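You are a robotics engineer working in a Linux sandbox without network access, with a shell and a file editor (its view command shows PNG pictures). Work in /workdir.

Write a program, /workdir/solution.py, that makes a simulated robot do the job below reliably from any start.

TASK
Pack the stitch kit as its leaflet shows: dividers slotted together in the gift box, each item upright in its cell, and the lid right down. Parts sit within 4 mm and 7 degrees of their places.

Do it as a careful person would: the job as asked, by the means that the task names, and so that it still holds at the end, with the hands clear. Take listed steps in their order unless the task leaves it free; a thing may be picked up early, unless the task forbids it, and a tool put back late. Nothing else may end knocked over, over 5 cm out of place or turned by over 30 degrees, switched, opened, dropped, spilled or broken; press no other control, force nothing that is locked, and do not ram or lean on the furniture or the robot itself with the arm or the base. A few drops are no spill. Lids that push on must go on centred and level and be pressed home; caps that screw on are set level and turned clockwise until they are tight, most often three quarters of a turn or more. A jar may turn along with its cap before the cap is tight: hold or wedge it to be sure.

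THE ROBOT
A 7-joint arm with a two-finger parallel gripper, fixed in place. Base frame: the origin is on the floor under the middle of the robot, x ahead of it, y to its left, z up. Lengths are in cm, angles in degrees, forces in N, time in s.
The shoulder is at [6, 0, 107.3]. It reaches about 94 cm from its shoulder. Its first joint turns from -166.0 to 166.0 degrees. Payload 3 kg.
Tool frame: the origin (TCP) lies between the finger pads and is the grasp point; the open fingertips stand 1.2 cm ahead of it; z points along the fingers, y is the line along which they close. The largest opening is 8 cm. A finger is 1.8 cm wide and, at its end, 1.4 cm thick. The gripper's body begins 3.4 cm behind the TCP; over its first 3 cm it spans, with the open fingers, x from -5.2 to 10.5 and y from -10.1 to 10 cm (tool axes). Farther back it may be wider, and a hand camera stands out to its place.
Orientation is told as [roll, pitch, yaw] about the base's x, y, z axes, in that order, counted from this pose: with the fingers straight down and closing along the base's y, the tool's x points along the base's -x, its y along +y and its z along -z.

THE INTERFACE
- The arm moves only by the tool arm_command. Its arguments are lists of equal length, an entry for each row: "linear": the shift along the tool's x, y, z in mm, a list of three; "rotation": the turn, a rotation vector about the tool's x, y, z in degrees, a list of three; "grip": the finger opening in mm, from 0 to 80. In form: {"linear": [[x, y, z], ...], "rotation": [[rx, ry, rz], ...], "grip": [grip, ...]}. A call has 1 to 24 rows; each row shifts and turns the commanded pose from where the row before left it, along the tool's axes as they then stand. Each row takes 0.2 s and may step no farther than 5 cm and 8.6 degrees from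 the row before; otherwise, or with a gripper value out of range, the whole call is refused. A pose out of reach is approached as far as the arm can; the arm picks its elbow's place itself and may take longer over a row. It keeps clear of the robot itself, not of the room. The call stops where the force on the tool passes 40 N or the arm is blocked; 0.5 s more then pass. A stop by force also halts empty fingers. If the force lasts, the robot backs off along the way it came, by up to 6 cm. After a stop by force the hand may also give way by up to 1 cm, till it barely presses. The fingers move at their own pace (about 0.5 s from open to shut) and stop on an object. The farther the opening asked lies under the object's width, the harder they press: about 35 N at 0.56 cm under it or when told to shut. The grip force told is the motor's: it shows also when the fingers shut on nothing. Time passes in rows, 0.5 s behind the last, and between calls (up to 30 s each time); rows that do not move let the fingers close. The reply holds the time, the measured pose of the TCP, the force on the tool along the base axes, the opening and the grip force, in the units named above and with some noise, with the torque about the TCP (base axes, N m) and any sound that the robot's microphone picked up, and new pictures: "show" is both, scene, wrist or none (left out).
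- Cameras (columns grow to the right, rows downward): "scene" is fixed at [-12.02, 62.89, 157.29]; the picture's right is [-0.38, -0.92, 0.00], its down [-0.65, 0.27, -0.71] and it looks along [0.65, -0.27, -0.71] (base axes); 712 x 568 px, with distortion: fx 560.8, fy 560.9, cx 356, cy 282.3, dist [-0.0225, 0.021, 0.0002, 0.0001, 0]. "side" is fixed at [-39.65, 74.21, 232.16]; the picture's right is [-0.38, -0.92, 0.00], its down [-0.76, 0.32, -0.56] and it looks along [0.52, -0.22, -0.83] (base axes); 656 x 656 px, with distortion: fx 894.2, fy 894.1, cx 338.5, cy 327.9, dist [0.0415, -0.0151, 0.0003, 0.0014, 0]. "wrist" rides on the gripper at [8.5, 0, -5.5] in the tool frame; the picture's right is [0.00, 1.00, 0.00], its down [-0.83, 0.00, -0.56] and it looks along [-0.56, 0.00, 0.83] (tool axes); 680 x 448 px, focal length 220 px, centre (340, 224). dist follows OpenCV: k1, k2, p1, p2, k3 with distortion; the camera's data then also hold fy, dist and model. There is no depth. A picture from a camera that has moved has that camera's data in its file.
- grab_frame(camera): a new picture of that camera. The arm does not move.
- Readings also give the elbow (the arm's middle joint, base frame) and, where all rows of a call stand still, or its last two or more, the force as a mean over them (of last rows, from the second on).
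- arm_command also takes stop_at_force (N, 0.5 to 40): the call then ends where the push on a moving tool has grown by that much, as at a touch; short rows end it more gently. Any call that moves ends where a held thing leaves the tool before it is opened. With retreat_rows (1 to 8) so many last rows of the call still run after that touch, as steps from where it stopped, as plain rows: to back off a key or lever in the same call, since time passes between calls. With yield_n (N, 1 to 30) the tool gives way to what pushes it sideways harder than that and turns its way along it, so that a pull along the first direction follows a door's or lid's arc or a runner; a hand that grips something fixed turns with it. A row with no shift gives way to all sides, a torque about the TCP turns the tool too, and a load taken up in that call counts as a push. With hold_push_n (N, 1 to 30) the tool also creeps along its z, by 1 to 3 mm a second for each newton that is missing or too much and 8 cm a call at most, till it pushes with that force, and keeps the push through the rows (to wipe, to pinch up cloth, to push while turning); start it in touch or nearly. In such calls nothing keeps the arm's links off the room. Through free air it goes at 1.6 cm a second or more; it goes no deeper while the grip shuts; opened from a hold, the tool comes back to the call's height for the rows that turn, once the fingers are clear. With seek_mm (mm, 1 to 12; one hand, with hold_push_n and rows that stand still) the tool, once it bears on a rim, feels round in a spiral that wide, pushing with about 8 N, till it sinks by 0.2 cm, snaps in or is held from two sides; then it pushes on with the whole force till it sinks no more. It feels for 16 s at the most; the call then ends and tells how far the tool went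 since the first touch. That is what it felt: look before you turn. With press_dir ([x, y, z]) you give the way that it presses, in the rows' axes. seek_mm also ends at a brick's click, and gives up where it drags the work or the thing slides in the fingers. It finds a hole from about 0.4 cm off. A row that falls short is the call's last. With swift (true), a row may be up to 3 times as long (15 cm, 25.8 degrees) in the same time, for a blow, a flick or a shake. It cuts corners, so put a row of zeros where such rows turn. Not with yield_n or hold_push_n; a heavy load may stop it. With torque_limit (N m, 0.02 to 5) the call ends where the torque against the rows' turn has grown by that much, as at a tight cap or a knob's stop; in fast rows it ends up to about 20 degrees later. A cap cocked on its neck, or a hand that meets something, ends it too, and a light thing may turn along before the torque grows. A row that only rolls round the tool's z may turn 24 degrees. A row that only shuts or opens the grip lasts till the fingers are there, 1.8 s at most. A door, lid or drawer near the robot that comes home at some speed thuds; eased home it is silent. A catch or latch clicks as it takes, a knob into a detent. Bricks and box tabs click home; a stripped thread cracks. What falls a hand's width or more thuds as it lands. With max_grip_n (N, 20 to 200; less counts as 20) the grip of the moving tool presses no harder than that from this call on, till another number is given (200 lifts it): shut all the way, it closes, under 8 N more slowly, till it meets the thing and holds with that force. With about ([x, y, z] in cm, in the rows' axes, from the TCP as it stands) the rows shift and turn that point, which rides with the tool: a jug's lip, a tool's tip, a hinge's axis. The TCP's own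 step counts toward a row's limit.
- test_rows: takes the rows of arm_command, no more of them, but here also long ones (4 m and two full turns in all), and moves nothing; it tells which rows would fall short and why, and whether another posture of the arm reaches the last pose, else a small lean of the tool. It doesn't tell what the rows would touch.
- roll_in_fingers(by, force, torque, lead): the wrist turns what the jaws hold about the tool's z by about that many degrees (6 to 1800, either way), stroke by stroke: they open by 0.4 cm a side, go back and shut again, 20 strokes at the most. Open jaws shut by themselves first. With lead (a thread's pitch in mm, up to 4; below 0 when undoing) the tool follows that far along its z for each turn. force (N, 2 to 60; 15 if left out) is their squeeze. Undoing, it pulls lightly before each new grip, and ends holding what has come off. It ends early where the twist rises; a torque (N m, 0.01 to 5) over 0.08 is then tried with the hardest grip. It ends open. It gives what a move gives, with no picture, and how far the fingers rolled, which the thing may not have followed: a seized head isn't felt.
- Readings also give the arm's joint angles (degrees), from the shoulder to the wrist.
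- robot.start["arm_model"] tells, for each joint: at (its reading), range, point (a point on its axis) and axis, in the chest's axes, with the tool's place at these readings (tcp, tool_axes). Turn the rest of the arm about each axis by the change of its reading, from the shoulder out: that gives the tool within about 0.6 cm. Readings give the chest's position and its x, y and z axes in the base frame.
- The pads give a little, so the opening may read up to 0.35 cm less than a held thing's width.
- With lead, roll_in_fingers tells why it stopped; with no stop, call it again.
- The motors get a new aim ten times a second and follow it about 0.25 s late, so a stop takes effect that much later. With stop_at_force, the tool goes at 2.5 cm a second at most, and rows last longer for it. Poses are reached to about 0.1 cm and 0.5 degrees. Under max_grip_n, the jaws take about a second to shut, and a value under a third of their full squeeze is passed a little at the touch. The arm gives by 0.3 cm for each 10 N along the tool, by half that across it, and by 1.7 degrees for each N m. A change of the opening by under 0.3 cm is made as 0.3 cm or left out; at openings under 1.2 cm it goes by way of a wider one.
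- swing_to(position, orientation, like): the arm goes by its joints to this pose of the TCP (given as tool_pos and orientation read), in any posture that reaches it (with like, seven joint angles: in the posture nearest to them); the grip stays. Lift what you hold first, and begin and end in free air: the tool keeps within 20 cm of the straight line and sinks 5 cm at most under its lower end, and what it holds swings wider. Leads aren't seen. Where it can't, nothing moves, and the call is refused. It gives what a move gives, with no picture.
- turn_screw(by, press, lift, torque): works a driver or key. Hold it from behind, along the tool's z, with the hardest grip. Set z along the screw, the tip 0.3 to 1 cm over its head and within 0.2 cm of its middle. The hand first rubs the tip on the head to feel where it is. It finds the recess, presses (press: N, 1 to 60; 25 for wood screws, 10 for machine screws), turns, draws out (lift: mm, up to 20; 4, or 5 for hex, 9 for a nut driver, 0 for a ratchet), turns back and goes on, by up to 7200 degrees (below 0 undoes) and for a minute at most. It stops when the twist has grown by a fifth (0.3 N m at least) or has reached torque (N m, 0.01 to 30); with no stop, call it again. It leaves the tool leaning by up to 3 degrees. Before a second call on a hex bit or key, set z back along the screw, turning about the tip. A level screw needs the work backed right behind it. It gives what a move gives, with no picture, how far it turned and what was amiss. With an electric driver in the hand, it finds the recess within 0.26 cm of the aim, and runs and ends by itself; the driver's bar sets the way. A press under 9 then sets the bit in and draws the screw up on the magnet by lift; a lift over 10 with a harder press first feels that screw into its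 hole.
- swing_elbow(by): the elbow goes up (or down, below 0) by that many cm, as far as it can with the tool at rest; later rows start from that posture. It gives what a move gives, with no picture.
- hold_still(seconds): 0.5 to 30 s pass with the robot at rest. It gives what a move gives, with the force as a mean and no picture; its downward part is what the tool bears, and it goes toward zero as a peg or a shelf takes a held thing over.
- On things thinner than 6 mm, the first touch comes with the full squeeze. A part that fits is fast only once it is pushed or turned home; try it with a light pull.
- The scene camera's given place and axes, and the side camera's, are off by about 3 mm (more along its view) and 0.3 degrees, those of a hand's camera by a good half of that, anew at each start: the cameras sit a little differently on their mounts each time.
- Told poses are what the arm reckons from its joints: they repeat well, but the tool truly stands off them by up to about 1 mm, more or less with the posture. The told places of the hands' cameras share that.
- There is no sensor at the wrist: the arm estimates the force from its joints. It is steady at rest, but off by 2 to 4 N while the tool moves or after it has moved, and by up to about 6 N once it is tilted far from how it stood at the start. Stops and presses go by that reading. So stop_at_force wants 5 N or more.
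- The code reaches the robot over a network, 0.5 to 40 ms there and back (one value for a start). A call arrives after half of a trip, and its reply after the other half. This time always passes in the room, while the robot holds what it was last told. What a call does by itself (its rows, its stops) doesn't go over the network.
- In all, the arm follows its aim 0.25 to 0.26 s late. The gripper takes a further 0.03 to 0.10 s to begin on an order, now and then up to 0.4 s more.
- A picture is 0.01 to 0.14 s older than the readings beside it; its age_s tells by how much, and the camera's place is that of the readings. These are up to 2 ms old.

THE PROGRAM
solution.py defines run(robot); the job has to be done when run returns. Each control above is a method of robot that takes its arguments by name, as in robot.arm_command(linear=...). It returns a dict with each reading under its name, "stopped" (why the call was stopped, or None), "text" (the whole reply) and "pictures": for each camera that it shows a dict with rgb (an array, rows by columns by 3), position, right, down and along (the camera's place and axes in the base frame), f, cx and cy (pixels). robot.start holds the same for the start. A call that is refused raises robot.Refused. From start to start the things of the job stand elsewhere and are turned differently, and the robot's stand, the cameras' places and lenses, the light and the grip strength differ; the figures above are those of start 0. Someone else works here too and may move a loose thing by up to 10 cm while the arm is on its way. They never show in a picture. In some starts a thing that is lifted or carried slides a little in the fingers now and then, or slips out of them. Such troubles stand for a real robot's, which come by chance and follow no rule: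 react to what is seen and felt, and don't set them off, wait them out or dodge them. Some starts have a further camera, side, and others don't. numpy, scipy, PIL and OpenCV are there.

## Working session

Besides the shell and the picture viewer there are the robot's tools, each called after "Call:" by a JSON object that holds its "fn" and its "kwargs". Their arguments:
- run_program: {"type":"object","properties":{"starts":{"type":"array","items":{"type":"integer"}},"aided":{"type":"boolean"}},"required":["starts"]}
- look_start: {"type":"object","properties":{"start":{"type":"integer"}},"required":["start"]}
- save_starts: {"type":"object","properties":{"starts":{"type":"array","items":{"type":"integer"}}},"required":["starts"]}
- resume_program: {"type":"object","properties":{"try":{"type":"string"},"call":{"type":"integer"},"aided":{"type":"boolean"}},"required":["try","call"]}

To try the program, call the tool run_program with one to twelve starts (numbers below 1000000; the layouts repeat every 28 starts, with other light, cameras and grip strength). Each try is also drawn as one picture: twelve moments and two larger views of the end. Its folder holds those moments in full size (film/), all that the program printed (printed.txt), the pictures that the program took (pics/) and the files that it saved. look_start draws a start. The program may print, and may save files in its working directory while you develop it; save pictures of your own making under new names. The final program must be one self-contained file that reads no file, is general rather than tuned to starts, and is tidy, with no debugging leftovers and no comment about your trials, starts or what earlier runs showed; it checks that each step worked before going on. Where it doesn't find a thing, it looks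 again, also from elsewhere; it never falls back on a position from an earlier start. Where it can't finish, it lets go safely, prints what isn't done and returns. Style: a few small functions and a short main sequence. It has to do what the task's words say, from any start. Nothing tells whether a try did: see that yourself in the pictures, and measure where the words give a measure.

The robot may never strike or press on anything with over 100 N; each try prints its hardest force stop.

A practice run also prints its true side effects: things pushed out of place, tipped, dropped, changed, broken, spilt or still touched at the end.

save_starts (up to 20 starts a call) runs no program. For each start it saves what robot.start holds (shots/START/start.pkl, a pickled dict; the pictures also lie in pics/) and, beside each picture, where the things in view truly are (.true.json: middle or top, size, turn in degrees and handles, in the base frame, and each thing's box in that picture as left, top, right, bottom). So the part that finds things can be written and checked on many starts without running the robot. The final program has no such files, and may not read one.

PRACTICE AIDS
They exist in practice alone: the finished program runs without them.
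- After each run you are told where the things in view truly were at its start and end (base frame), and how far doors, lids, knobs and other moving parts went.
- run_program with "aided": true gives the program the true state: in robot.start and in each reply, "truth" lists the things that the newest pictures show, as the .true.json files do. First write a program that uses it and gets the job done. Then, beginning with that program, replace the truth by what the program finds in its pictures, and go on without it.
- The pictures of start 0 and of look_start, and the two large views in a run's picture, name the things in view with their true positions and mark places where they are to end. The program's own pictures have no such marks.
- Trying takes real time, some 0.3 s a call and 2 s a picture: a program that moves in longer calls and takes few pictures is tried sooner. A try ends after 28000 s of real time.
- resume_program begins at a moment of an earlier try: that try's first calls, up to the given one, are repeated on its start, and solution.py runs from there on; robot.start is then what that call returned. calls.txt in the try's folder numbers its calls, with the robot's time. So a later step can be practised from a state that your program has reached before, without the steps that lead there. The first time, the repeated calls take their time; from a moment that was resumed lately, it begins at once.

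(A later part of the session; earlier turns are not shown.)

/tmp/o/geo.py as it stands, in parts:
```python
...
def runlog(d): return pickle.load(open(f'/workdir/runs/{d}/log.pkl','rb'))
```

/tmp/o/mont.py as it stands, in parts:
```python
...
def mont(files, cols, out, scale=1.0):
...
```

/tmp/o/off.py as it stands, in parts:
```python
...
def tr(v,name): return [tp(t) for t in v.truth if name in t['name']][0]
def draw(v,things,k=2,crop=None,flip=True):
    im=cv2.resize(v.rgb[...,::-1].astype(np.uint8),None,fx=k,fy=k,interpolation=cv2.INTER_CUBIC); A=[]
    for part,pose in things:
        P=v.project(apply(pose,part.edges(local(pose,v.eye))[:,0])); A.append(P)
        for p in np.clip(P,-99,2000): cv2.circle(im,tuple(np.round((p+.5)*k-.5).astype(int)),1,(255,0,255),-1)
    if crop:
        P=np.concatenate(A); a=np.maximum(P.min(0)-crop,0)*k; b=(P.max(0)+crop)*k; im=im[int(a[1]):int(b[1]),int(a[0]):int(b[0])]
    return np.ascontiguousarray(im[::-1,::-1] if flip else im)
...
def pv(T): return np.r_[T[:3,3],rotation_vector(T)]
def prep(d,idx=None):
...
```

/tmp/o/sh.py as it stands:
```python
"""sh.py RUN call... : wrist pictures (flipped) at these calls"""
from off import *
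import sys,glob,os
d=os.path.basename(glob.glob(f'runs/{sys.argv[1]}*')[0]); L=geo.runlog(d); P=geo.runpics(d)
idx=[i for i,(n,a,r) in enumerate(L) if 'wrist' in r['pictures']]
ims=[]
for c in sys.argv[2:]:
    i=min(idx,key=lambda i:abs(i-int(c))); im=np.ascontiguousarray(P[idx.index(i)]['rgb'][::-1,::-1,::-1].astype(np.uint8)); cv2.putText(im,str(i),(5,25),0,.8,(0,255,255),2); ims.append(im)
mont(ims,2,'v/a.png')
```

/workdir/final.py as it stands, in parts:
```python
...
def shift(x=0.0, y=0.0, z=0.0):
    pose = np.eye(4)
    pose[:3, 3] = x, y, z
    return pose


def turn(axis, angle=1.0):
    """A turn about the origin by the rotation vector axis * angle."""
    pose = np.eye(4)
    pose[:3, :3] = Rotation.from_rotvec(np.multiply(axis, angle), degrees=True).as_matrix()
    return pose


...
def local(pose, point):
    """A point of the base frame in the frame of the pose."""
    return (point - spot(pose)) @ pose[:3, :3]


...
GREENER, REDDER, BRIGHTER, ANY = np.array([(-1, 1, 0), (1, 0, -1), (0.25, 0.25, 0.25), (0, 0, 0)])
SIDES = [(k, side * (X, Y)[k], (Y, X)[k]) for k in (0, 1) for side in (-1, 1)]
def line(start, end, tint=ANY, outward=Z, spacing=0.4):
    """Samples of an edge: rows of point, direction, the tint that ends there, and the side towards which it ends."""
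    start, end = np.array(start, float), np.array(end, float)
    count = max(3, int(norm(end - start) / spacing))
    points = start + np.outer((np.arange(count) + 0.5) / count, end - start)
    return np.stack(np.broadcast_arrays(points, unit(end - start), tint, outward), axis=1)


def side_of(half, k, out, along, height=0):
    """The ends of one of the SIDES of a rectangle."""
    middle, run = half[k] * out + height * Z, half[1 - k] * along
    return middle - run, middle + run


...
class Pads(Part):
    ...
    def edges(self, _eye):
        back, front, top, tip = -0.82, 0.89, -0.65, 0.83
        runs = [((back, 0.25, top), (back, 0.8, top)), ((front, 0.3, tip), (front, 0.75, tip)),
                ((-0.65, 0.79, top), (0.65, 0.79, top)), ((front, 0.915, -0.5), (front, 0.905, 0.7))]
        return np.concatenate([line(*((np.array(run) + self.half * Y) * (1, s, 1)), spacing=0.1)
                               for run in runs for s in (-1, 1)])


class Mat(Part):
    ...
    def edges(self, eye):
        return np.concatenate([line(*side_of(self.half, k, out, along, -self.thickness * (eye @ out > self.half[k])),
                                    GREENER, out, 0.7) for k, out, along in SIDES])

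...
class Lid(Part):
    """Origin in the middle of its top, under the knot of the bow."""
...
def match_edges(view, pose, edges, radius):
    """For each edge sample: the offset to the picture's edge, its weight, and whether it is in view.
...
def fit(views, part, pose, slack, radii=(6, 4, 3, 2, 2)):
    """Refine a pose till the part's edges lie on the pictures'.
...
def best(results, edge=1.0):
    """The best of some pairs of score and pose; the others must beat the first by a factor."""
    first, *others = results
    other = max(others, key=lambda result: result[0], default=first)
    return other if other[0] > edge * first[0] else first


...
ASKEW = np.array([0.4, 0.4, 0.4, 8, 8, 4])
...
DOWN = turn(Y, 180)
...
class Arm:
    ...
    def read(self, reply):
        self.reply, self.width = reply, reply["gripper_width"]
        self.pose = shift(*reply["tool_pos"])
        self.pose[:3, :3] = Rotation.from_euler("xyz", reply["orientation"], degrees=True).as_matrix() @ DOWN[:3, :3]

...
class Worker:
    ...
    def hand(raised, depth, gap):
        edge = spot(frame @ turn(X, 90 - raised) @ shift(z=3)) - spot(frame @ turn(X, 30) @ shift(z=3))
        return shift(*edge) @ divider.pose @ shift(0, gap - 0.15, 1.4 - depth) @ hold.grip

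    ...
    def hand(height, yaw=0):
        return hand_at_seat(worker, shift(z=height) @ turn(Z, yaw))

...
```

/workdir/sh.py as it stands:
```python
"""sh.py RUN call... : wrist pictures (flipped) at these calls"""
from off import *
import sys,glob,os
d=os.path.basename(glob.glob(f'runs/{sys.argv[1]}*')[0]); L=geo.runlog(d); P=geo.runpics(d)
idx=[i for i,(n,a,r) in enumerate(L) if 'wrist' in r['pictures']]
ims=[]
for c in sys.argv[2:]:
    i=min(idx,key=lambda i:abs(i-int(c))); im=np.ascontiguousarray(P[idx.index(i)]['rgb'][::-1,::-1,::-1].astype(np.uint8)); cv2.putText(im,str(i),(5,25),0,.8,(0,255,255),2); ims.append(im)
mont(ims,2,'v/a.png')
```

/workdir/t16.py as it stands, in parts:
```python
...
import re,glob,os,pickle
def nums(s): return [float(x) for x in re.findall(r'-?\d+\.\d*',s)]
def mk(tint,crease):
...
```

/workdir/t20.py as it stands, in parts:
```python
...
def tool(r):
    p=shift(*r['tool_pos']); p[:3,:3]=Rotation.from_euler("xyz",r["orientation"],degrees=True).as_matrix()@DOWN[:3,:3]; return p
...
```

```bash
cd /workdir && export OMP_NUM_THREADS=1 OPENBLAS_NUM_THREADS=1 && python sh.py 020_start15 210 211 217 219 && grep -n "lid\|gift box" runs/020_start15/notes.txt | tail -32; for s in 10 11 14; do echo == $s; grep "lid\|gift box" runs/020_start$s/notes.txt | tail -22; done
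```

```text
149:[138] follow gift box 0.74 [ 0.03  0.02 -0.02 -0.   -0.   -0.03]
152:[143] follow gift box 0.62 [-0.02 -0.   -0.   -0.    0.    0.05]
161:[149] follow gift box 0.73 [-0.06 -0.02  0.01 -0.   -0.   -0.  ]
164:[154] follow gift box 0.82 [ 0.03  0.01  0.   -0.   -0.    0.02]
174:[160] follow gift box 0.70 [-0.06  0.01  0.05 -0.    0.   -0.07]
177:[165] follow gift box 0.83 [ 0.03  0.    0.   -0.    0.    0.11]
186:[171] follow gift box 0.75 [-0.05  0.03  0.   -0.    0.   -0.07]
189:[176] follow gift box 0.85 [ 0.04 -0.02 -0.01 -0.    0.    0.08]
198:[182] follow gift box 0.73 [ 0.01  0.01 -0.02 -0.    0.   -0.01]
201:[187] follow gift box 0.82 [ 0.01 -0.   -0.   -0.   -0.   -0.  ]
210:[193] follow gift box 0.78 [-0.05 -0.05  0.04 -0.    0.   -0.03]
213:[198] follow gift box 0.84 [ 0.02  0.03 -0.   -0.    0.    0.01]
222:[204] follow gift box 0.71 [ 0.    0.02 -0.02 -0.    0.   -0.01]
225:[209] follow gift box 0.83 [ 0.03  0.02 -0.   -0.   -0.    0.05]
228:[210] follow gift box 0.87 [-0.04 -0.05  0.01 -0.    0.   -0.07]
230:[210] lid plan [ 0.   0.   1.4  0.  -0.   0. ]
231:[211] follow lid 0.83 [ 0.06  0.02 -0.01  0.   -0.    0.18]
232:[211] lid plan [  0.    0.    1.4   0.   -0.  180. ]
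234:[214] take lid 1.32 [  0.    0.    1.4   0.   -0.  180. ] [  78.84   11.7    78.1   -70.43 -165.65    0.  ]
235:[217] follow gift box 0.87 [ 0.01 -0.01 -0.02 -0.    0.    0.02]
237:[217] lid plan [  0.     2.66   1.15   0.    23.49 178.46]
238:[219] follow lid 0.00 [-0.02 -0.45  0.    0.    0.    2.15]
240:[225] follow gift box 0.81 [-0.01  0.04  0.02 -0.    0.   -0.06]
242:[225] found lid 0.74 [30.01  6.67 -2.74] 0.00
243:[225] lid plan [ 0.   0.   1.4  0.  -0.   0. ]
244:[226] follow lid 0.67 [ 0.06  0.08 -0.02  0.   -0.    0.2 ]
245:[226] lid plan [ 0.   0.   1.4  0.  -0.   0. ]
246:[228] take lid 0.01 [ 0.   0.   1.4  0.  -0.   0. ] [ 81.97  11.34  78.12 165.82 -70.04  -0.  ]
248:[232] held lid 0.27 0.46 [-0.01  0.01  0.07  0.14 -0.19  0.15] 
249:[232] follow gift box 0.48 [ 0.09 -0.02  0.    0.   -0.    0.26]
252:[236] lid 0.04 [-0.05  0.04 -0.04 -0.14 -0.19 -0.29]
255:[240] lid on 0.84 [-0.03  0.07 -0.01 -0.26  0.13  0.25]
== 10
[157] follow gift box 0.65 [-0.05 -0.01  0.   -0.   -0.    0.11]
[176] follow gift box 0.68 [ 0.05  0.01  0.02 -0.   -0.    0.06]
[181] follow gift box 0.83 [-0.01 -0.01 -0.02 -0.   -0.   -0.12]
[187] follow gift box 0.76 [ 0.01  0.01  0.01 -0.    0.    0.03]
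[192] follow gift box 0.83 [ 0.01  0.01 -0.01 -0.   -0.    0.01]
[198] follow gift box 0.74 [ 0.   -0.01  0.01 -0.   -0.    0.01]
[203] follow gift box 0.85 [-0.03 -0.01 -0.01 -0.   -0.   -0.05]
[209] follow gift box 0.68 [ 0.   -0.01  0.   -0.   -0.    0.03]
[214] follow gift box 0.78 [ 0.   -0.01 -0.01 -0.   -0.   -0.02]
[220] follow gift box 0.79 [0.01 0.05 0.01 0.   0.   0.01]
[225] follow gift box 0.84 [-0.02 -0.03 -0.03 -0.    0.    0.01]
[231] follow gift box 0.64 [ 0.04 -0.01  0.02 -0.   -0.    0.05]
[236] follow gift box 0.81 [-0.02 -0.    0.01 -0.   -0.   -0.07]
[237] follow gift box 0.85 [-0.02 -0.01  0.    0.   -0.   -0.04]
[237] lid plan [  0.     2.66   1.15   0.    23.49 178.46]
[238] follow lid 0.81 [-0.05  0.01 -0.06  0.   -0.   -0.07]
[238] lid plan [  0.     2.66   1.15   0.    23.49 178.46]
[240] take lid -0.02 [  0.     2.66   1.15   0.    23.49 178.46] [ 81.62  22.78  77.97  66.39 159.74  21.03]
[244] held lid 0.27 0.76 [-0.2  -0.07  0.02 -2.2   1.82 -0.89] 
[244] follow gift box 0.46 [-0.05  0.03 -0.   -0.   -0.   -0.04]
[248] lid -0.09 [ 0.   -0.07  0.07  0.32  0.57  0.1 ]
[252] lid on 0.84 [ 0.21  0.25 -0.04 -0.38 -0.02 -0.19]
== 11
[226] follow gift box 0.67 [ 0.01 -0.03  0.01  0.   -0.   -0.01]
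[231] follow gift box 0.74 [-0.03  0.05  0.01  0.   -0.    0.  ]
[232] follow gift box 0.85 [ 0.03 -0.02 -0.03  0.   -0.    0.  ]
[232] lid plan [  0.     2.66   1.15   0.    23.49 178.46]
[233] follow lid 0.80 [-0.13  0.05 -0.1   0.   -0.    0.07]
[233] lid plan [  0.     2.66   1.15   0.    23.49 178.46]
[235] take lid 0.01 [  0.     2.66   1.15   0.    23.49 178.46] [ 85.17  19.34  77.96  66.15 159.86  21.05]
[239] held lid 0.27 0.77 [-0.27 -0.07  0.   -1.97  3.18 -1.45] 
[239] follow gift box 0.02 [-0.04 -0.46 -0.    0.    0.    0.81]
[240] held lid 0.27 0.78 [-0.01 -0.   -0.    0.02 -0.02  0.01] 
[240] follow gift box 0.05 [-0.02 -0.51 -0.    0.    0.    0.81]
[246] follow gift box 0.15 [-0.54 -0.44  0.    0.   -0.   -2.07]
[247] held lid 0.27 0.77 [-0.   -0.   -0.01 -0.1  -0.08  0.11] 
[247] follow gift box 0.54 [-0.03 -0.08  0.01  0.    0.   -0.1 ]
[251] lid 1.27 [ 0.    0.28 -1.24 -0.01 -0.01 -0.18]
[253] held lid 0.27 0.78 [-0.01 -0.    0.01 -0.21  0.52 -0.15] 
[253] follow gift box 0.54 [ 0.02  0.07  0.02  0.    0.   -0.03]
[257] lid 1.37 [ 0.1   0.25 -1.35 -0.14 -0.04  0.32]
[259] held lid 0.27 0.78 [-0.01 -0.    0.01 -0.28  0.28 -0.03] 
[259] follow gift box 0.52 [ 0.04 -0.    0.    0.    0.   -0.02]
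[263] lid -0.20 [ 0.   -0.09  0.19  0.21  0.24  0.08]
[267] lid on 0.84 [ 0.26  0.04 -0.08 -0.12 -0.02 -0.07]
== 14
[194] follow gift box 0.87 [-0.04  0.   -0.03 -0.   -0.   -0.03]
[200] follow gift box 0.70 [ 0.04  0.01  0.03  0.   -0.    0.02]
[205] follow gift box 0.79 [-0.05  0.   -0.01 -0.   -0.   -0.  ]
[211] follow gift box 0.79 [ 0.01  0.01 -0.01  0.   -0.    0.03]
[216] follow gift box 0.86 [-0.02  0.03 -0.02 -0.   -0.   -0.08]
[222] follow gift box 0.68 [ 0.02 -0.05  0.04  0.   -0.    0.06]
[227] follow gift box 0.84 [-0.01 -0.   -0.   -0.   -0.   -0.04]
[228] follow gift box 0.86 [ 0.    0.03 -0.02  0.    0.   -0.01]
[228] lid plan [  0.     2.66   1.15   0.    23.49 178.46]
[229] follow lid 0.81 [-0.03  0.05 -0.08  0.   -0.   -0.09]
[229] lid plan [  0.     2.66   1.15   0.    23.49 178.46]
[231] take lid 0.04 [  0.     2.66   1.15   0.    23.49 178.46] [ 85.13  19.31  77.98  66.38 159.74  21.03]
[235] held lid 0.27 0.77 [-0.25 -0.07  0.01 -2.49  1.98 -1.09] 
[235] follow gift box 0.44 [-0.08 -0.03  0.03  0.    0.   -0.12]
[239] lid 1.30 [-0.01  0.3  -1.27 -0.08 -0.01  0.09]
[241] held lid 0.27 0.79 [-0.02 -0.    0.02 -0.33  1.17 -0.38] 
[241] follow gift box 0.50 [ 0.03  0.08  0.03  0.    0.   -0.38]
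[245] lid 1.32 [ 0.08  0.22 -1.3  -0.28 -0.2   0.12]
[247] held lid 0.27 0.79 [ 0.01 -0.    0.05 -1.11  0.08  0.1 ] 
[247] follow gift box 0.49 [ 0.14  0.08  0.03  0.    0.   -0.47]
[251] lid -0.09 [ 0.02 -0.09  0.08  0.32  0.25 -0.06]
[255] lid on 0.84 [ 0.27  0.11  0.   -0.01 -0.02  0.13]
```

View /workdir/v/a.png

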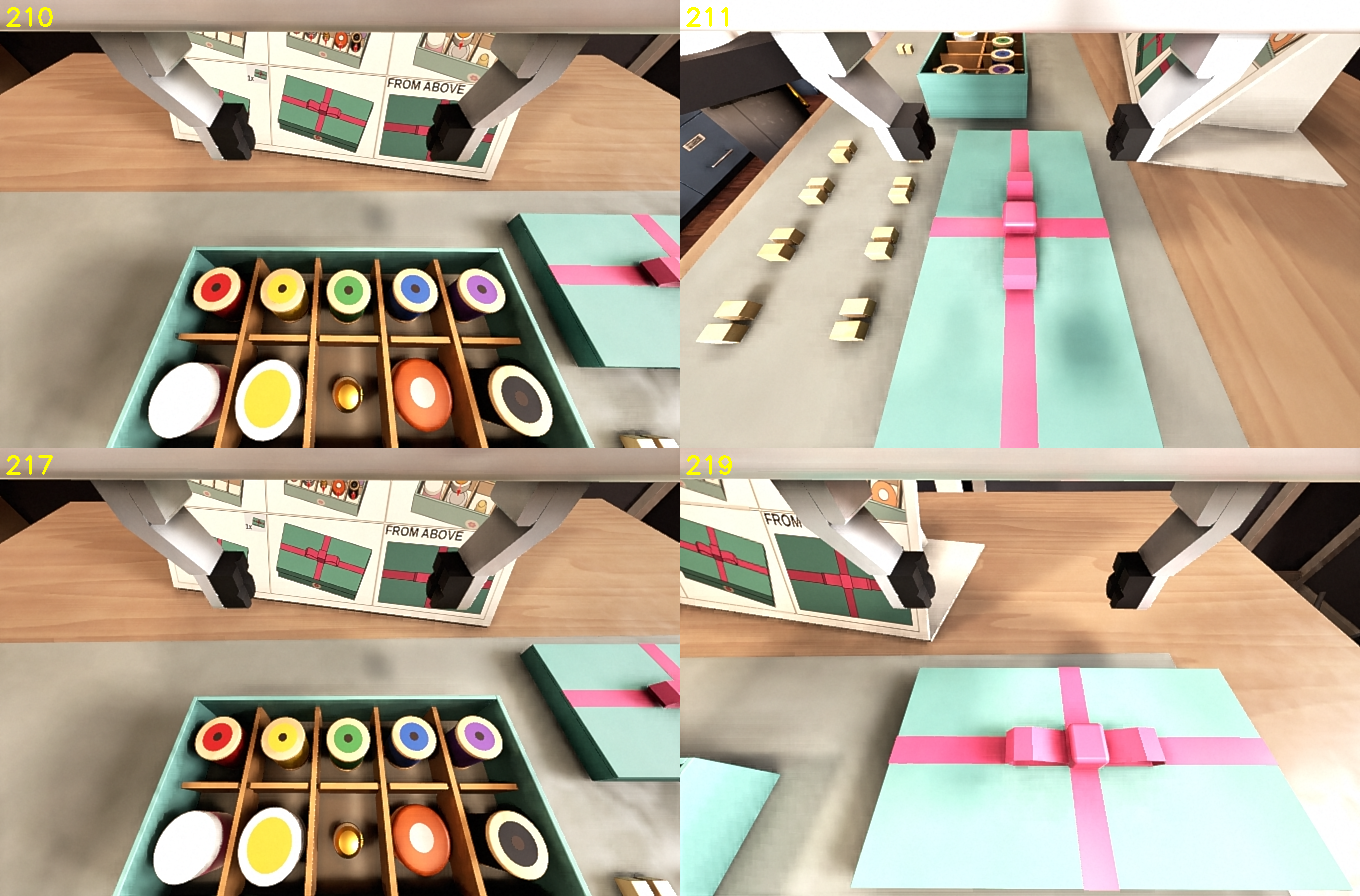

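```bash
cd /workdir && export OMP_NUM_THREADS=1 OPENBLAS_NUM_THREADS=1 && cat tb.py && cat > t22.py <<'E'
import geo,sys,numpy as np,glob,os
for d in sorted(sum([[os.path.basename(x) for x in glob.glob(f'runs/{a}*')] for a in sys.argv[1:]],[])):
    L=geo.runlog(d); last=None; N=open(f'runs/{d}/notes.txt').read().split('\n'); print(d)
    for i,(n,k,r) in enumerate(L):
        for x in r.get('truth') or []:
            if 'gift box' in x['name'] and 'lid' not in x['name']:
                c=np.array(x['centre'])
                if last is not None and np.linalg.norm(c-last)>.04:
                    e=c-last; print('  ',i,'u,v',np.round([(e[0]-e[1])*.707,(e[0]+e[1])*.707],2),x['yaw'],[q[:40] for q in N if any(q.startswith(f'[{j}] {w}') for j in range(i-3,i+2) for w in('slot','lid ','drop','take'))])
                last=c
E
python t22.py 020
```

```text
import geo,sys,numpy as np,glob,os
d=os.path.basename(glob.glob(f'runs/{sys.argv[1]}*')[0]); L=geo.runlog(d); last={}
a,b=(int(sys.argv[3]),int(sys.argv[4])) if len(sys.argv)>3 else (0,999)
for i,(n,k,r) in enumerate(L):
    for j,x in enumerate(r.get('truth') or []):
        if sys.argv[2] in x['name'] and a<=i<=b:
            s=(x['centre'],x['yaw'],x['tilt'])
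            if s not in last.get('all',[]): print(i,x['name'],*s,'tool',r.get('tool_pos'),r.get('gripper_width'),r.get('ft_force')); last.setdefault('all',[]).append(s)
020_start10
   33 u,v [0.07 0.07] -45.0 []
   53 u,v [0.07 0.07] -45.0 ['[53] slot 0.10 -0.01 [-0.04 -0.02 -0.1  ']
   81 u,v [-0.07  0.07] -45.0 []
   85 u,v [0.07 0.07] -45.0 ['[85] slot 0.04 -0.03 [-0.1   0.01 -0.04 ']
   248 u,v [0.14 0.14] -45.0 ['[248] lid -0.09 [ 0.   -0.07  0.07  0.32']
   249 u,v [-0.07  0.07] -45.0 ['[248] lid -0.09 [ 0.   -0.07  0.07  0.32']
020_start11
   17 u,v [ 0.07 -0.07] -45.0 []
   20 u,v [-0.07  0.07] -45.0 ['[20] slot 0.07 0.00 [ 0.03  0.02 -0.07 -']
   48 u,v [ 0.07 -0.07] -45.0 []
   65 u,v [-0.07  0.07] -45.0 []
   67 u,v [0.07 0.07] -46.0 []
   238 u,v [-0.85 -5.66] -49.0 ['[235] take lid 0.01 [  0.     2.66   1.1']
   251 u,v [0.07 0.07] -49.0 ['[251] lid 1.27 [ 0.    0.28 -1.24 -0.01 ']
   263 u,v [ 0.07 -0.07] -49.0 ['[263] lid -0.20 [ 0.   -0.09  0.19  0.21']
020_start13
   49 u,v [0.   0.14] -45.0 []
   50 u,v [0.07 0.07] -45.0 []
   66 u,v [-0.07  0.07] -45.0 []
   83 u,v [0.07 0.07] -45.0 []
020_start14
   33 u,v [0.07 0.07] -45.0 []
   36 u,v [-0.07  0.07] -45.0 ['[36] slot 0.05 -0.06 [ 0.02  0.04 -0.05 ']
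   64 u,v [-0.07 -0.07] -45.0 []
   65 u,v [ 0.07 -0.07] -45.0 []
   83 u,v [-0.07  0.07] -45.0 []
   239 u,v [0.07 0.07] -45.0 ['[239] lid 1.30 [-0.01  0.3  -1.27 -0.08 ']
   245 u,v [0.14 0.  ] -45.0 ['[245] lid 1.32 [ 0.08  0.22 -1.3  -0.28 ']
   251 u,v [-0.07 -0.07] -45.0 ['[251] lid -0.09 [ 0.02 -0.09  0.08  0.32']
   252 u,v [0.07 0.07] -45.0 ['[251] lid -0.09 [ 0.02 -0.09  0.08  0.32']
020_start15
   32 u,v [-0.    0.14] -45.0 []
   65 u,v [-0.07  0.07] -45.0 []
   69 u,v [0.07 0.07] -46.0 ['[69] slot 0.24 -0.14 [-0.04  0.02 -0.24 ']
   80 u,v [-0.07 -0.07] -46.0 []
   236 u,v [0.07 0.07] -46.0 ['[236] lid 0.04 [-0.05  0.04 -0.04 -0.14 ']
020_start9
   36 u,v [-0.    0.14] -45.0 ['[36] slot 0.05 -0.08 [-0.02  0.03 -0.05 ']
   66 u,v [-0.07  0.07] -45.0 []
   81 u,v [0.07 0.07] -45.0 []
   85 u,v [0.   0.14] -45.0 ['[85] slot 0.18 -0.11 [-0.09  0.06 -0.18 ']
```

```bash
cd /workdir && export OMP_NUM_THREADS=1 OPENBLAS_NUM_THREADS=1 && for s in 10 11 14 9 15; do echo == $s; python tb.py 020_start$s lid; done; cat x_lid.py; python sh.py 020_start14 229 235 241 255
```

```text
== 10
== 11
== 14
== 9
== 15

def run(robot):
    worker = Worker(robot); bench = worker.bench
    bench.parts = [bench.lid]
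    look_round(worker)
    try: pack(worker, [bench.lid], place_lid, lid_seated); print("lid ok")
    except Unfinished as t: print(t)
```

View /workdir/v/a.png

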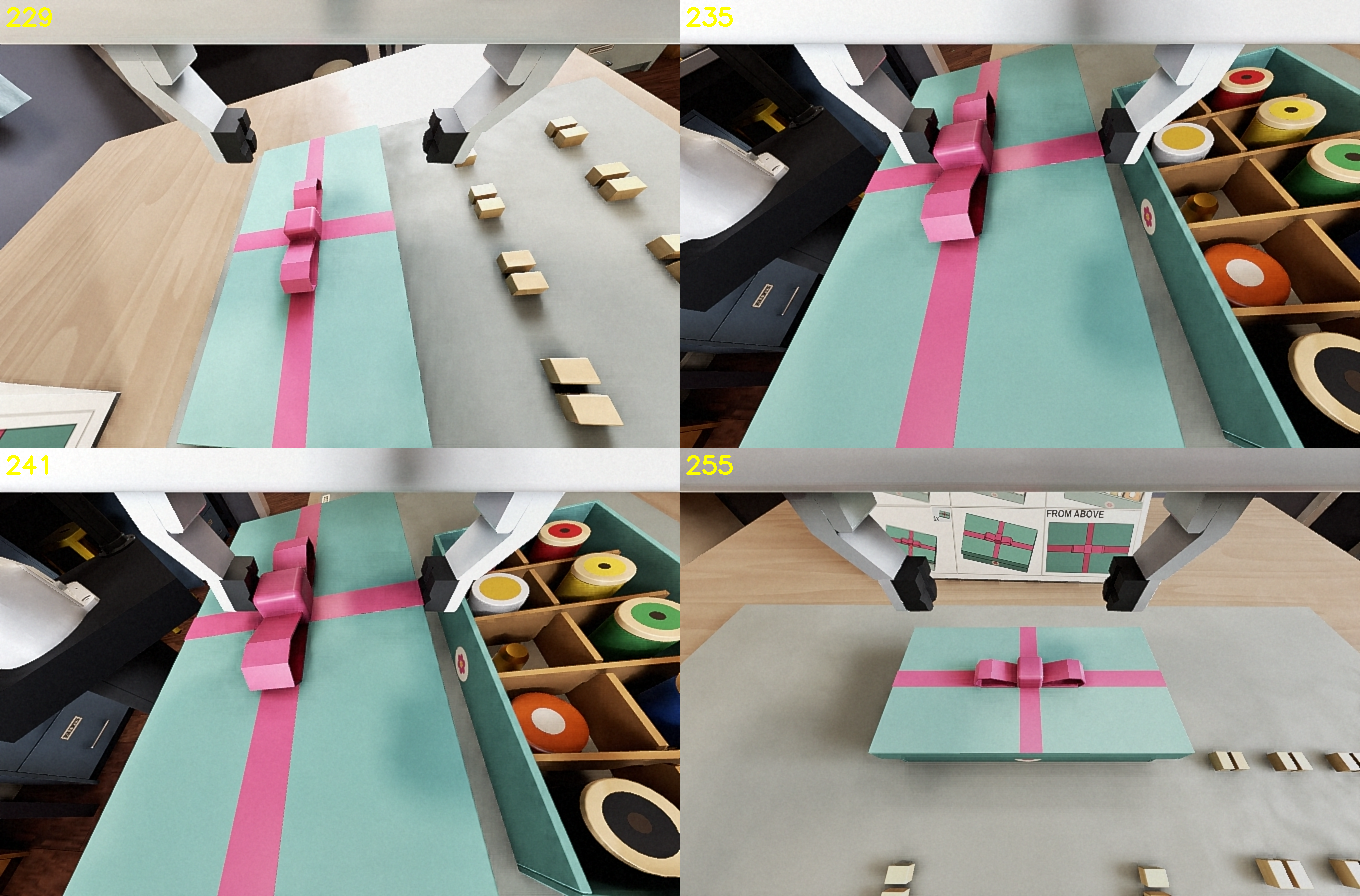

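```bash
cd /workdir && export OMP_NUM_THREADS=1 OPENBLAS_NUM_THREADS=1 && python - <<'E'
import geo,glob,os
L=geo.runlog('020_start14')
for i in (229,235,241,255,256):
    print(i,[(x['name'],x['centre']) for x in L[i][2].get('truth') or []])
names=set()
for d in glob.glob('runs/0[012]*'):
    try: L=geo.runlog(os.path.basename(d))
    except: continue
    for n,k,r in L:
        for x in r.get('truth') or []: names.add((x['name'],os.path.basename(d)) if 'lid' in x['name'] or 'white' in x['name'] else x['name'])
print(names)
E
```

```text
229 [('teal gift box', [63.3, 35.1, 77.2]), ('long divider', [63.4, 35.0, 76.8]), ('short divider', [58.8, 39.5, 76.8]), ('short divider', [67.9, 30.6, 76.8]), ('short divider', [61.8, 36.5, 76.8]), ('short divider', [64.9, 33.6, 76.8]), ('red thread spool', [59.2, 43.0, 77.2]), ('yellow thread spool', [62.3, 40.0, 77.2]), ('green thread spool', [65.3, 37.1, 77.2]), ('blue thread spool', [68.3, 34.0, 77.2]), ('purple thread spool', [71.4, 30.9, 77.2]), ('black thread spool', [67.5, 26.9, 77.2]), ('pink bead pot', [55.3, 39.1, 77.1]), ('brass thimble', [61.4, 33.0, 76.4]), ('orange tape measure', [64.5, 30.0, 76.1]), ('silver pin tin', [58.3, 36.0, 76.1])]
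235 [('teal gift box', [63.3, 35.1, 77.2]), ('long divider', [63.4, 35.1, 76.8]), ('short divider', [58.8, 39.5, 76.8]), ('short divider', [67.9, 30.6, 76.8]), ('short divider', [61.8, 36.5, 76.8]), ('short divider', [64.9, 33.6, 76.8]), ('red thread spool', [59.2, 43.0, 77.2]), ('yellow thread spool', [62.3, 40.0, 77.2]), ('green thread spool', [65.3, 37.1, 77.2]), ('blue thread spool', [68.3, 34.0, 77.2]), ('purple thread spool', [71.4, 30.9, 77.2]), ('black thread spool', [67.5, 26.9, 77.2]), ('pink bead pot', [55.3, 39.1, 77.1]), ('brass thimble', [61.4, 33.0, 76.4]), ('orange tape measure', [64.5, 30.0, 76.1]), ('silver pin tin', [58.3, 36.0, 76.1])]
241 [('teal gift box', [63.4, 35.1, 77.2]), ('long divider', [63.5, 35.1, 76.8]), ('short divider', [58.9, 39.6, 76.8]), ('short divider', [68.0, 30.6, 76.8]), ('short divider', [61.9, 36.6, 76.8]), ('short divider', [65.0, 33.6, 76.8]), ('red thread spool', [59.3, 43.0, 77.2]), ('yellow thread spool', [62.5, 40.0, 77.2]), ('green thread spool', [65.5, 37.1, 77.2]), ('blue thread spool', [68.5, 34.0, 77.2]), ('purple thread spool', [71.5, 30.9, 77.2]), ('black thread spool', [67.6, 26.9, 77.2]), ('pink bead pot', [55.5, 39.2, 77.1]), ('brass thimble', [61.5, 33.1, 76.4]), ('orange tape measure', [64.6, 30.0, 76.1]), ('silver pin tin', [58.4, 36.1, 76.1])]
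255 [('teal gift box', [63.5, 35.0, 77.2]), ('long divider', [63.6, 35.0, 76.8]), ('short divider', [59.0, 39.5, 76.8]), ('short divider', [68.1, 30.5, 76.8]), ('short divider', [62.0, 36.5, 76.8]), ('short divider', [65.1, 33.6, 76.8]), ('red thread spool', [59.3, 42.9, 77.2]), ('yellow thread spool', [62.5, 40.0, 77.2]), ('green thread spool', [65.5, 37.0, 77.2]), ('blue thread spool', [68.5, 34.0, 77.2]), ('purple thread spool', [71.6, 30.9, 77.2]), ('black thread spool', [67.7, 26.8, 77.2]), ('pink bead pot', [55.5, 39.0, 77.1]), ('brass thimble', [61.6, 33.0, 76.4]), ('orange tape measure', [64.7, 30.0, 76.1]), ('silver pin tin', [58.4, 36.0, 76.1])]
256 [('teal gift box', [63.5, 35.0, 77.2]), ('long divider', [63.6, 35.0, 76.8]), ('short divider', [59.0, 39.5, 76.8]), ('short divider', [68.1, 30.5, 76.8]), ('short divider', [62.0, 36.5, 76.8]), ('short divider', [65.1, 33.6, 76.8]), ('red thread spool', [59.3, 42.9, 77.2]), ('yellow thread spool', [62.5, 40.0, 77.2]), ('green thread spool', [65.5, 37.0, 77.2]), ('blue thread spool', [68.5, 34.0, 77.2]), ('purple thread spool', [71.6, 30.9, 77.2]), ('black thread spool', [67.7, 26.8, 77.2]), ('pink bead pot', [55.5, 39.0, 77.1]), ('brass thimble', [61.6, 33.0, 76.4]), ('orange tape measure', [64.7, 30.0, 76.1]), ('silver pin tin', [58.4, 36.0, 76.1])]
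{'short divider', 'black thread spool', 'green thread spool', 'brass thimble', 'long divider', 'teal gift box', 'orange tape measure', 'pink bead pot', 'silver pin tin', 'red thread spool', 'yellow thread spool', 'purple thread spool', 'blue thread spool'}
```

```bash
cd /workdir && export OMP_NUM_THREADS=1 OPENBLAS_NUM_THREADS=1 && cat > t23.py <<'E'
from off import *
import re,glob,os
def nums(s): return [float(x) for x in re.findall(r'-?\d+\.\d*',s)]
ims=[]
for d in ['020_start10','020_start11','020_start14','020_start9','020_start15']:
    V,T,views,b=prep(d); N=open(f'runs/{d}/notes.txt').read().split('\n')
    tk=nums([q for q in N if 'take lid' in q][-1]); grip=shift(*tk[1:4])@turn(tk[4:7])@DOWN
    for q in [q for q in N if 'held lid' in q][:1]:
        i=int(q[1:q.index(']')]); v=V[i]; pose=v.tool@inv(grip); lid=b.lid
        starts = pose @ np.array([turn(axis, angle) for axis in (X, Y) for angle in (0, -5, 5)])
        s,p=best(fit([v], lid, start, ASKEW / 2, (24, 16, 12, 9, 6, 4, 3, 2, 2)) for start in starts)
        s2,p2=fit([v],lid,p,ASKEW*3,(3,2,2,2))
        print(d,i,s,pv(inv(pose)@p),s2,pv(inv(p)@p2),'lidx.u',p[:3,0]@[.707,-.707,0])
        E=lid.edges(local(p2,v.eye)); off,w,seen,sl=match_edges(v,p2,E,3)
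        # residual per line in cm
        key=[tuple(np.round(np.r_[e[1][:2],e[0][:2]@np.abs(e[1][1::-1]),np.sign(e[0][:2]@np.abs(e[1][:2]))],2)) for e in E]
        for k in sorted(set(key)):
            m=np.array([x==k for x in key])&(w>.3)
            ax=0 if abs(k[1])>.5 else 1
            if m.sum()>1: print('    along','xy'[1-ax],'at',k[2],'half',k[3],'n',m.sum(),'px %.2f'%np.median(off[m]),'cm %.3f'%np.median(off[m]/sl[m,ax]))
        ims.append(draw(v,[(lid,p2)],2))
mont(ims[2:3],1,'v/a.png')
E
python t23.py
```

```text
020_start10 244 0.7600852719191027 [-0.22 -0.07  0.04 -2.2   1.8  -0.9 ] 0.7602309036394457 [-0.   -0.   -0.   -0.01 -0.    0.  ] lidx.u 0.9989959352154526
    along x at -0.8 half -1.0 n 16 px 0.02 cm 0.002
    along x at 0.8 half -1.0 n 22 px 0.31 cm 0.023
    along y at -0.8 half -1.0 n 6 px 0.23 cm -0.020
    along y at 0.8 half -1.0 n 12 px -0.50 cm 0.036
    along y at -11.35 half -1.0 n 13 px -0.75 cm -0.143
    along y at -0.8 half 1.0 n 12 px -0.73 cm -0.054
    along y at 0.8 half 1.0 n 11 px 0.26 cm 0.016
    along x at -6.1 half -1.0 n 11 px -0.20 cm 0.017
    along x at -6.1 half 1.0 n 23 px -0.00 cm 0.000
    along x at -0.8 half 1.0 n 17 px 0.39 cm -0.013
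    along x at 0.8 half 1.0 n 16 px -0.31 cm 0.010
    along x at 6.1 half -1.0 n 18 px 0.32 cm -0.016
    along x at 6.1 half 1.0 n 19 px 0.04 cm -0.001
020_start11 239 0.7735197839870892 [-0.29 -0.08 -0.02 -1.97  3.31 -1.49] 0.7739572982338224 [-0.   -0.   -0.   -0.01 -0.01  0.  ] lidx.u 0.9973786929080947
    along x at -0.8 half -1.0 n 17 px -0.07 cm -0.006
    along x at 0.8 half -1.0 n 19 px 0.36 cm 0.026
    along y at -0.8 half -1.0 n 6 px 0.37 cm -0.032
    along y at 0.8 half -1.0 n 12 px -0.38 cm 0.028
    along y at -11.35 half -1.0 n 13 px -0.62 cm -0.112
    along y at -0.8 half 1.0 n 11 px -0.63 cm -0.045
    along y at 0.8 half 1.0 n 11 px 0.36 cm 0.022
    along x at -6.1 half -1.0 n 11 px -0.25 cm 0.022
    along x at -6.1 half 1.0 n 25 px -0.04 cm 0.002
    along x at -0.8 half 1.0 n 18 px 0.42 cm -0.016
    along x at 0.8 half 1.0 n 18 px -0.30 cm 0.010
    along x at 6.1 half -1.0 n 16 px 0.44 cm -0.024
    along x at 6.1 half 1.0 n 20 px 0.02 cm -0.000
020_start14 235 0.774660499563289 [-0.22 -0.09 -0.06 -2.47  1.88 -1.07] 0.7748812995567915 [-0. -0. -0. -0. -0.  0.] lidx.u 0.9991302243185036
    along x at -0.8 half -1.0 n 17 px -0.04 cm -0.004
    along x at 0.8 half -1.0 n 21 px 0.31 cm 0.024
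    along y at -0.8 half -1.0 n 7 px 0.32 cm -0.029
    along y at 0.8 half -1.0 n 12 px -0.46 cm 0.035
    along y at -11.35 half -1.0 n 13 px -0.56 cm -0.107
    along y at -0.8 half 1.0 n 12 px -0.71 cm -0.053
    along y at 0.8 half 1.0 n 11 px 0.35 cm 0.022
    along x at -6.1 half -1.0 n 12 px -0.19 cm 0.018
    along x at -6.1 half 1.0 n 24 px -0.04 cm 0.003
    along x at -0.8 half 1.0 n 18 px 0.41 cm -0.015
    along x at 0.8 half 1.0 n 18 px -0.29 cm 0.010
    along x at 6.1 half -1.0 n 17 px 0.37 cm -0.019
    along x at 6.1 half 1.0 n 20 px 0.03 cm -0.001
020_start9 234 0.7225889668072765 [-0.16 -0.    0.02  0.22  0.02  0.05] 0.7224675899825093 [-0. -0. -0. -0.  0. -0.] lidx.u 0.9998336028857552
    along x at -0.8 half -1.0 n 16 px -0.17 cm -0.012
    along x at 0.8 half -1.0 n 16 px 0.34 cm 0.024
    along y at -0.8 half -1.0 n 11 px 0.61 cm -0.047
    along y at 0.8 half -1.0 n 12 px -0.14 cm 0.009
    along y at -0.8 half 1.0 n 11 px -0.26 cm -0.020
    along y at 0.8 half 1.0 n 12 px 0.32 cm 0.021
    along x at -6.1 half -1.0 n 9 px 0.04 cm -0.002
    along x at -6.1 half 1.0 n 22 px -0.08 cm 0.003
    along x at -0.8 half 1.0 n 16 px 0.44 cm -0.013
    along x at 0.8 half 1.0 n 16 px -0.21 cm 0.006
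    along x at 6.1 half -1.0 n 6 px 0.20 cm -0.012
    along x at 6.1 half 1.0 n 22 px 0.11 cm -0.004
020_start15 232 0.46741833684526835 [ 0.06  0.01  0.07  0.16 -0.19  0.14] 0.46745474297157796 [ 0. -0.  0.  0. -0.  0.] lidx.u 0.9998413769990037
    along x at -0.8 half -1.0 n 16 px -0.47 cm -0.013
    along x at 0.8 half -1.0 n 16 px 0.26 cm 0.006
    along y at -0.8 half -1.0 n 12 px 0.22 cm -0.014
    along y at 0.8 half -1.0 n 11 px -0.72 cm 0.056
    along y at -0.8 half 1.0 n 12 px -0.25 cm -0.016
    along y at 0.8 half 1.0 n 11 px 0.08 cm 0.007
    along x at -6.1 half -1.0 n 22 px -0.13 cm 0.004
    along x at -6.1 half 1.0 n 9 px 0.04 cm -0.002
    along x at 6.1 half -1.0 n 22 px 0.07 cm -0.003
    along x at 6.1 half 1.0 n 9 px -0.15 cm 0.009
```

View /workdir/v/a.png

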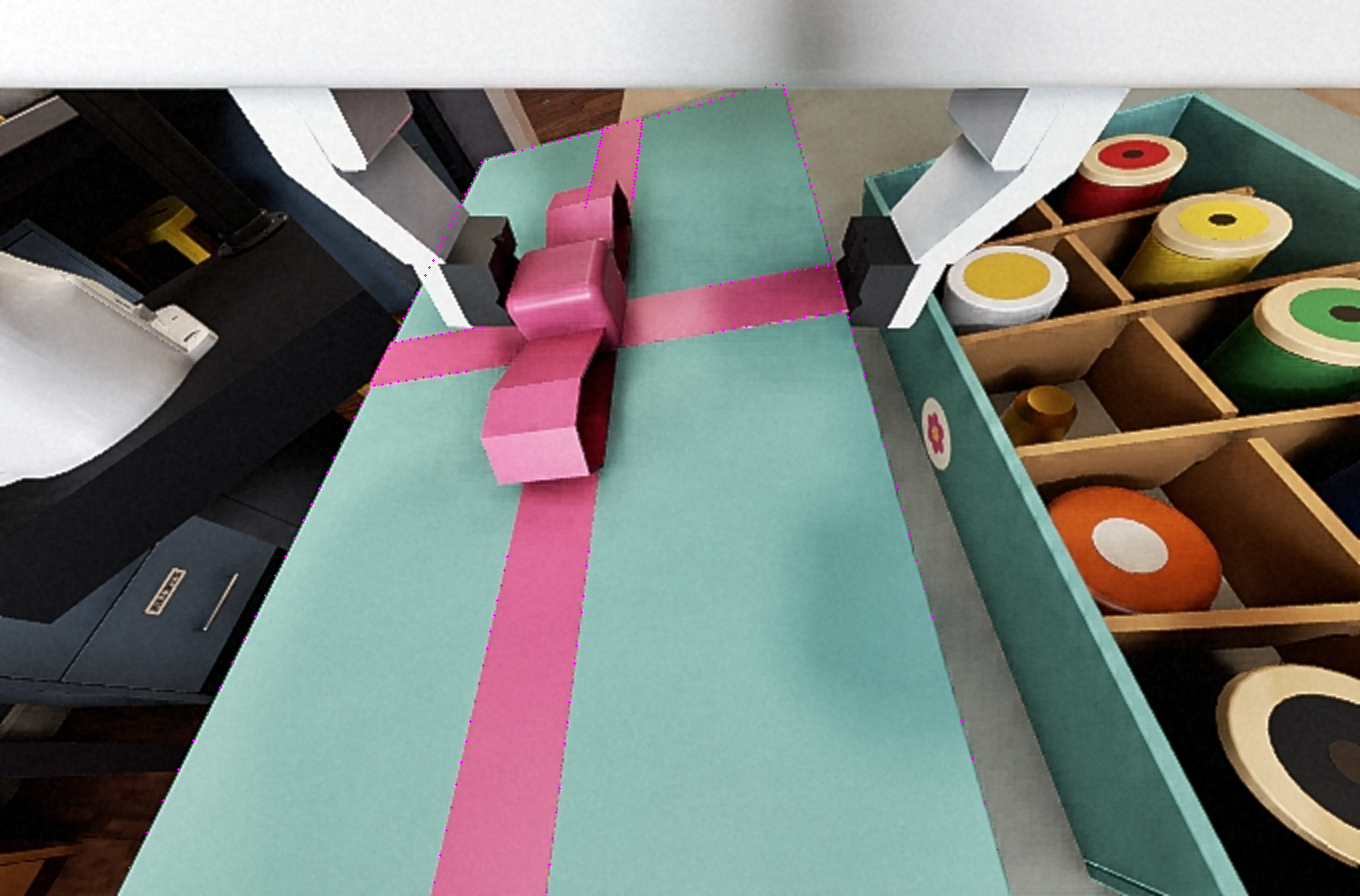

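```bash
cd /workdir && export OMP_NUM_THREADS=1 OPENBLAS_NUM_THREADS=1 && cat > t24.py <<'E'
from off import *
import re,glob,os
def nums(s): return [float(x) for x in re.findall(r'-?\d+\.\d*',s)]
class L2(Lid):
    h=0;w=.8;outer=(11.35,6.1)
    def edges(self, eye):
        edges = []
        for k, out, along in SIDES:
            if eye @ out < self.outer[k]:
                edges.append(line(*side_of(self.outer, k, out, along), GREENER, out + Z))
            end = self.outer[k] * out
            for side in (-along, along):
                lift=self.h*Z*(eye@side<self.w)
                edges += [line(0.5 * end + self.w * side+lift, end + self.w * side+lift, GREENER, -side, 0.25)]
        return np.concatenate(edges)
data=[]
for d in ['020_start10','020_start11','020_start14','020_start9','020_start15']:
    V,T,views,b=prep(d); N=open(f'runs/{d}/notes.txt').read().split('\n')
    q=[q for q in N if 'take lid' in q][-1]; tk=nums(q); grip=shift(*tk[1:4])@turn(tk[4:7])@DOWN; hand=shift(*tk[7:10])@turn(tk[10:13])
    lid=Lid()
    i=int([q for q in N if 'follow lid' in q][-1].split(']')[0][1:]); s,p=fit([V[i]],lid,hand@inv(grip),ASKEW/2,(12,9,6,4,3,2,2)); data.append((d,'pre',V[i],p))
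    i=int([q for q in N if 'held lid' in q][0].split(']')[0][1:]); v=V[i]; starts = v.tool@inv(grip) @ np.array([turn(axis, angle) for axis in (X, Y) for angle in (0, -5, 5)])
    s,p=best(fit([v], lid, start, ASKEW / 2, (24, 16, 12, 9, 6, 4, 3, 2, 2)) for start in starts); data.append((d,'held',v,p))
    i=int([q for q in N if 'lid on' in q][0].split(']')[0][1:]); v=V[i]; tb=tr(v,'gift box')@shift(z=2.3+.28)
    s,p=fit([v],lid,tb,ASKEW/2,(12,9,6,4,3,2,2)); data.append((d,'on',v,p)); print(d,'on vs true box',pv(inv(tb)@p))
def cost(h,w,ox,oy,show=False):
    l=L2(); l.h,l.w,l.outer=h,w,(ox,oy); c=0;n=0
    for d,t,v,p in data:
        s,q=fit([v],l,p,ASKEW*3,(3,2,2))
        off,wt,seen,sl=match_edges(v,q,l.edges(local(q,v.eye)),2); c+=(wt*np.minimum(off**2,1.5)).sum(); n+=wt.sum()
        if show: print(d,t,'%.2f'%s,pv(inv(p)@q))
    return c/n
from scipy.optimize import minimize
print(cost(0,.8,11.35,6.1))
for h in (0,.03,.06,.09,.12):
  for w in (.76,.8,.84):
    print(h,w,[round(cost(h,w,ox,6.1),3) for ox in (11.25,11.3,11.35,11.4,11.45)])
E
python t24.py
```

```text
020_start10 on vs true box [ 0.17  0.06  0.   -0.39 -0.02 -0.39]
020_start11 on vs true box [ 0.12  0.14  0.   -0.12 -0.01 -0.41]
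020_start14 on vs true box [ 0.1   0.1   0.02 -0.01 -0.02  0.4 ]
020_start9 on vs true box [ 0.11  0.17  0.03 -0.33  0.01  0.21]
020_start15 on vs true box [-0.1  -0.01 -0.04 -0.26  0.15  0.7 ]
0.05937661219865239
0 0.76 [np.float64(0.259), np.float64(0.255), np.float64(0.251), np.float64(0.256), np.float64(0.269)]
0 0.8 [np.float64(0.076), np.float64(0.071), np.float64(0.059), np.float64(0.061), np.float64(0.067)]
0 0.84 [np.float64(0.143), np.float64(0.135), np.float64(0.115), np.float64(0.113), np.float64(0.114)]
0.03 0.76 [np.float64(0.224), np.float64(0.222), np.float64(0.231), np.float64(0.243), np.float64(0.258)]
0.03 0.8 [np.float64(0.055), np.float64(0.051), np.float64(0.038), np.float64(0.038), np.float64(0.043)]
0.03 0.84 [np.float64(0.19), np.float64(0.184), np.float64(0.163), np.float64(0.156), np.float64(0.159)]
0.06 0.76 [np.float64(0.186), np.float64(0.184), np.float64(0.176), np.float64(0.185), np.float64(0.195)]
0.06 0.8 [np.float64(0.059), np.float64(0.055), np.float64(0.041), np.float64(0.041), np.float64(0.044)]
0.06 0.84 [np.float64(0.236), np.float64(0.241), np.float64(0.21), np.float64(0.191), np.float64(0.195)]
0.09 0.76 [np.float64(0.136), np.float64(0.137), np.float64(0.13), np.float64(0.136), np.float64(0.144)]
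0.09 0.8 [np.float64(0.086), np.float64(0.085), np.float64(0.07), np.float64(0.069), np.float64(0.07)]
0.09 0.84 [np.float64(0.277), np.float64(0.265), np.float64(0.243), np.float64(0.24), np.float64(0.235)]
0.12 0.76 [np.float64(0.11), np.float64(0.113), np.float64(0.106), np.float64(0.112), np.float64(0.118)]
0.12 0.8 [np.float64(0.135), np.float64(0.135), np.float64(0.121), np.float64(0.118), np.float64(0.12)]
0.12 0.84 [np.float64(0.312), np.float64(0.295), np.float64(0.276), np.float64(0.273), np.float64(0.269)]
```

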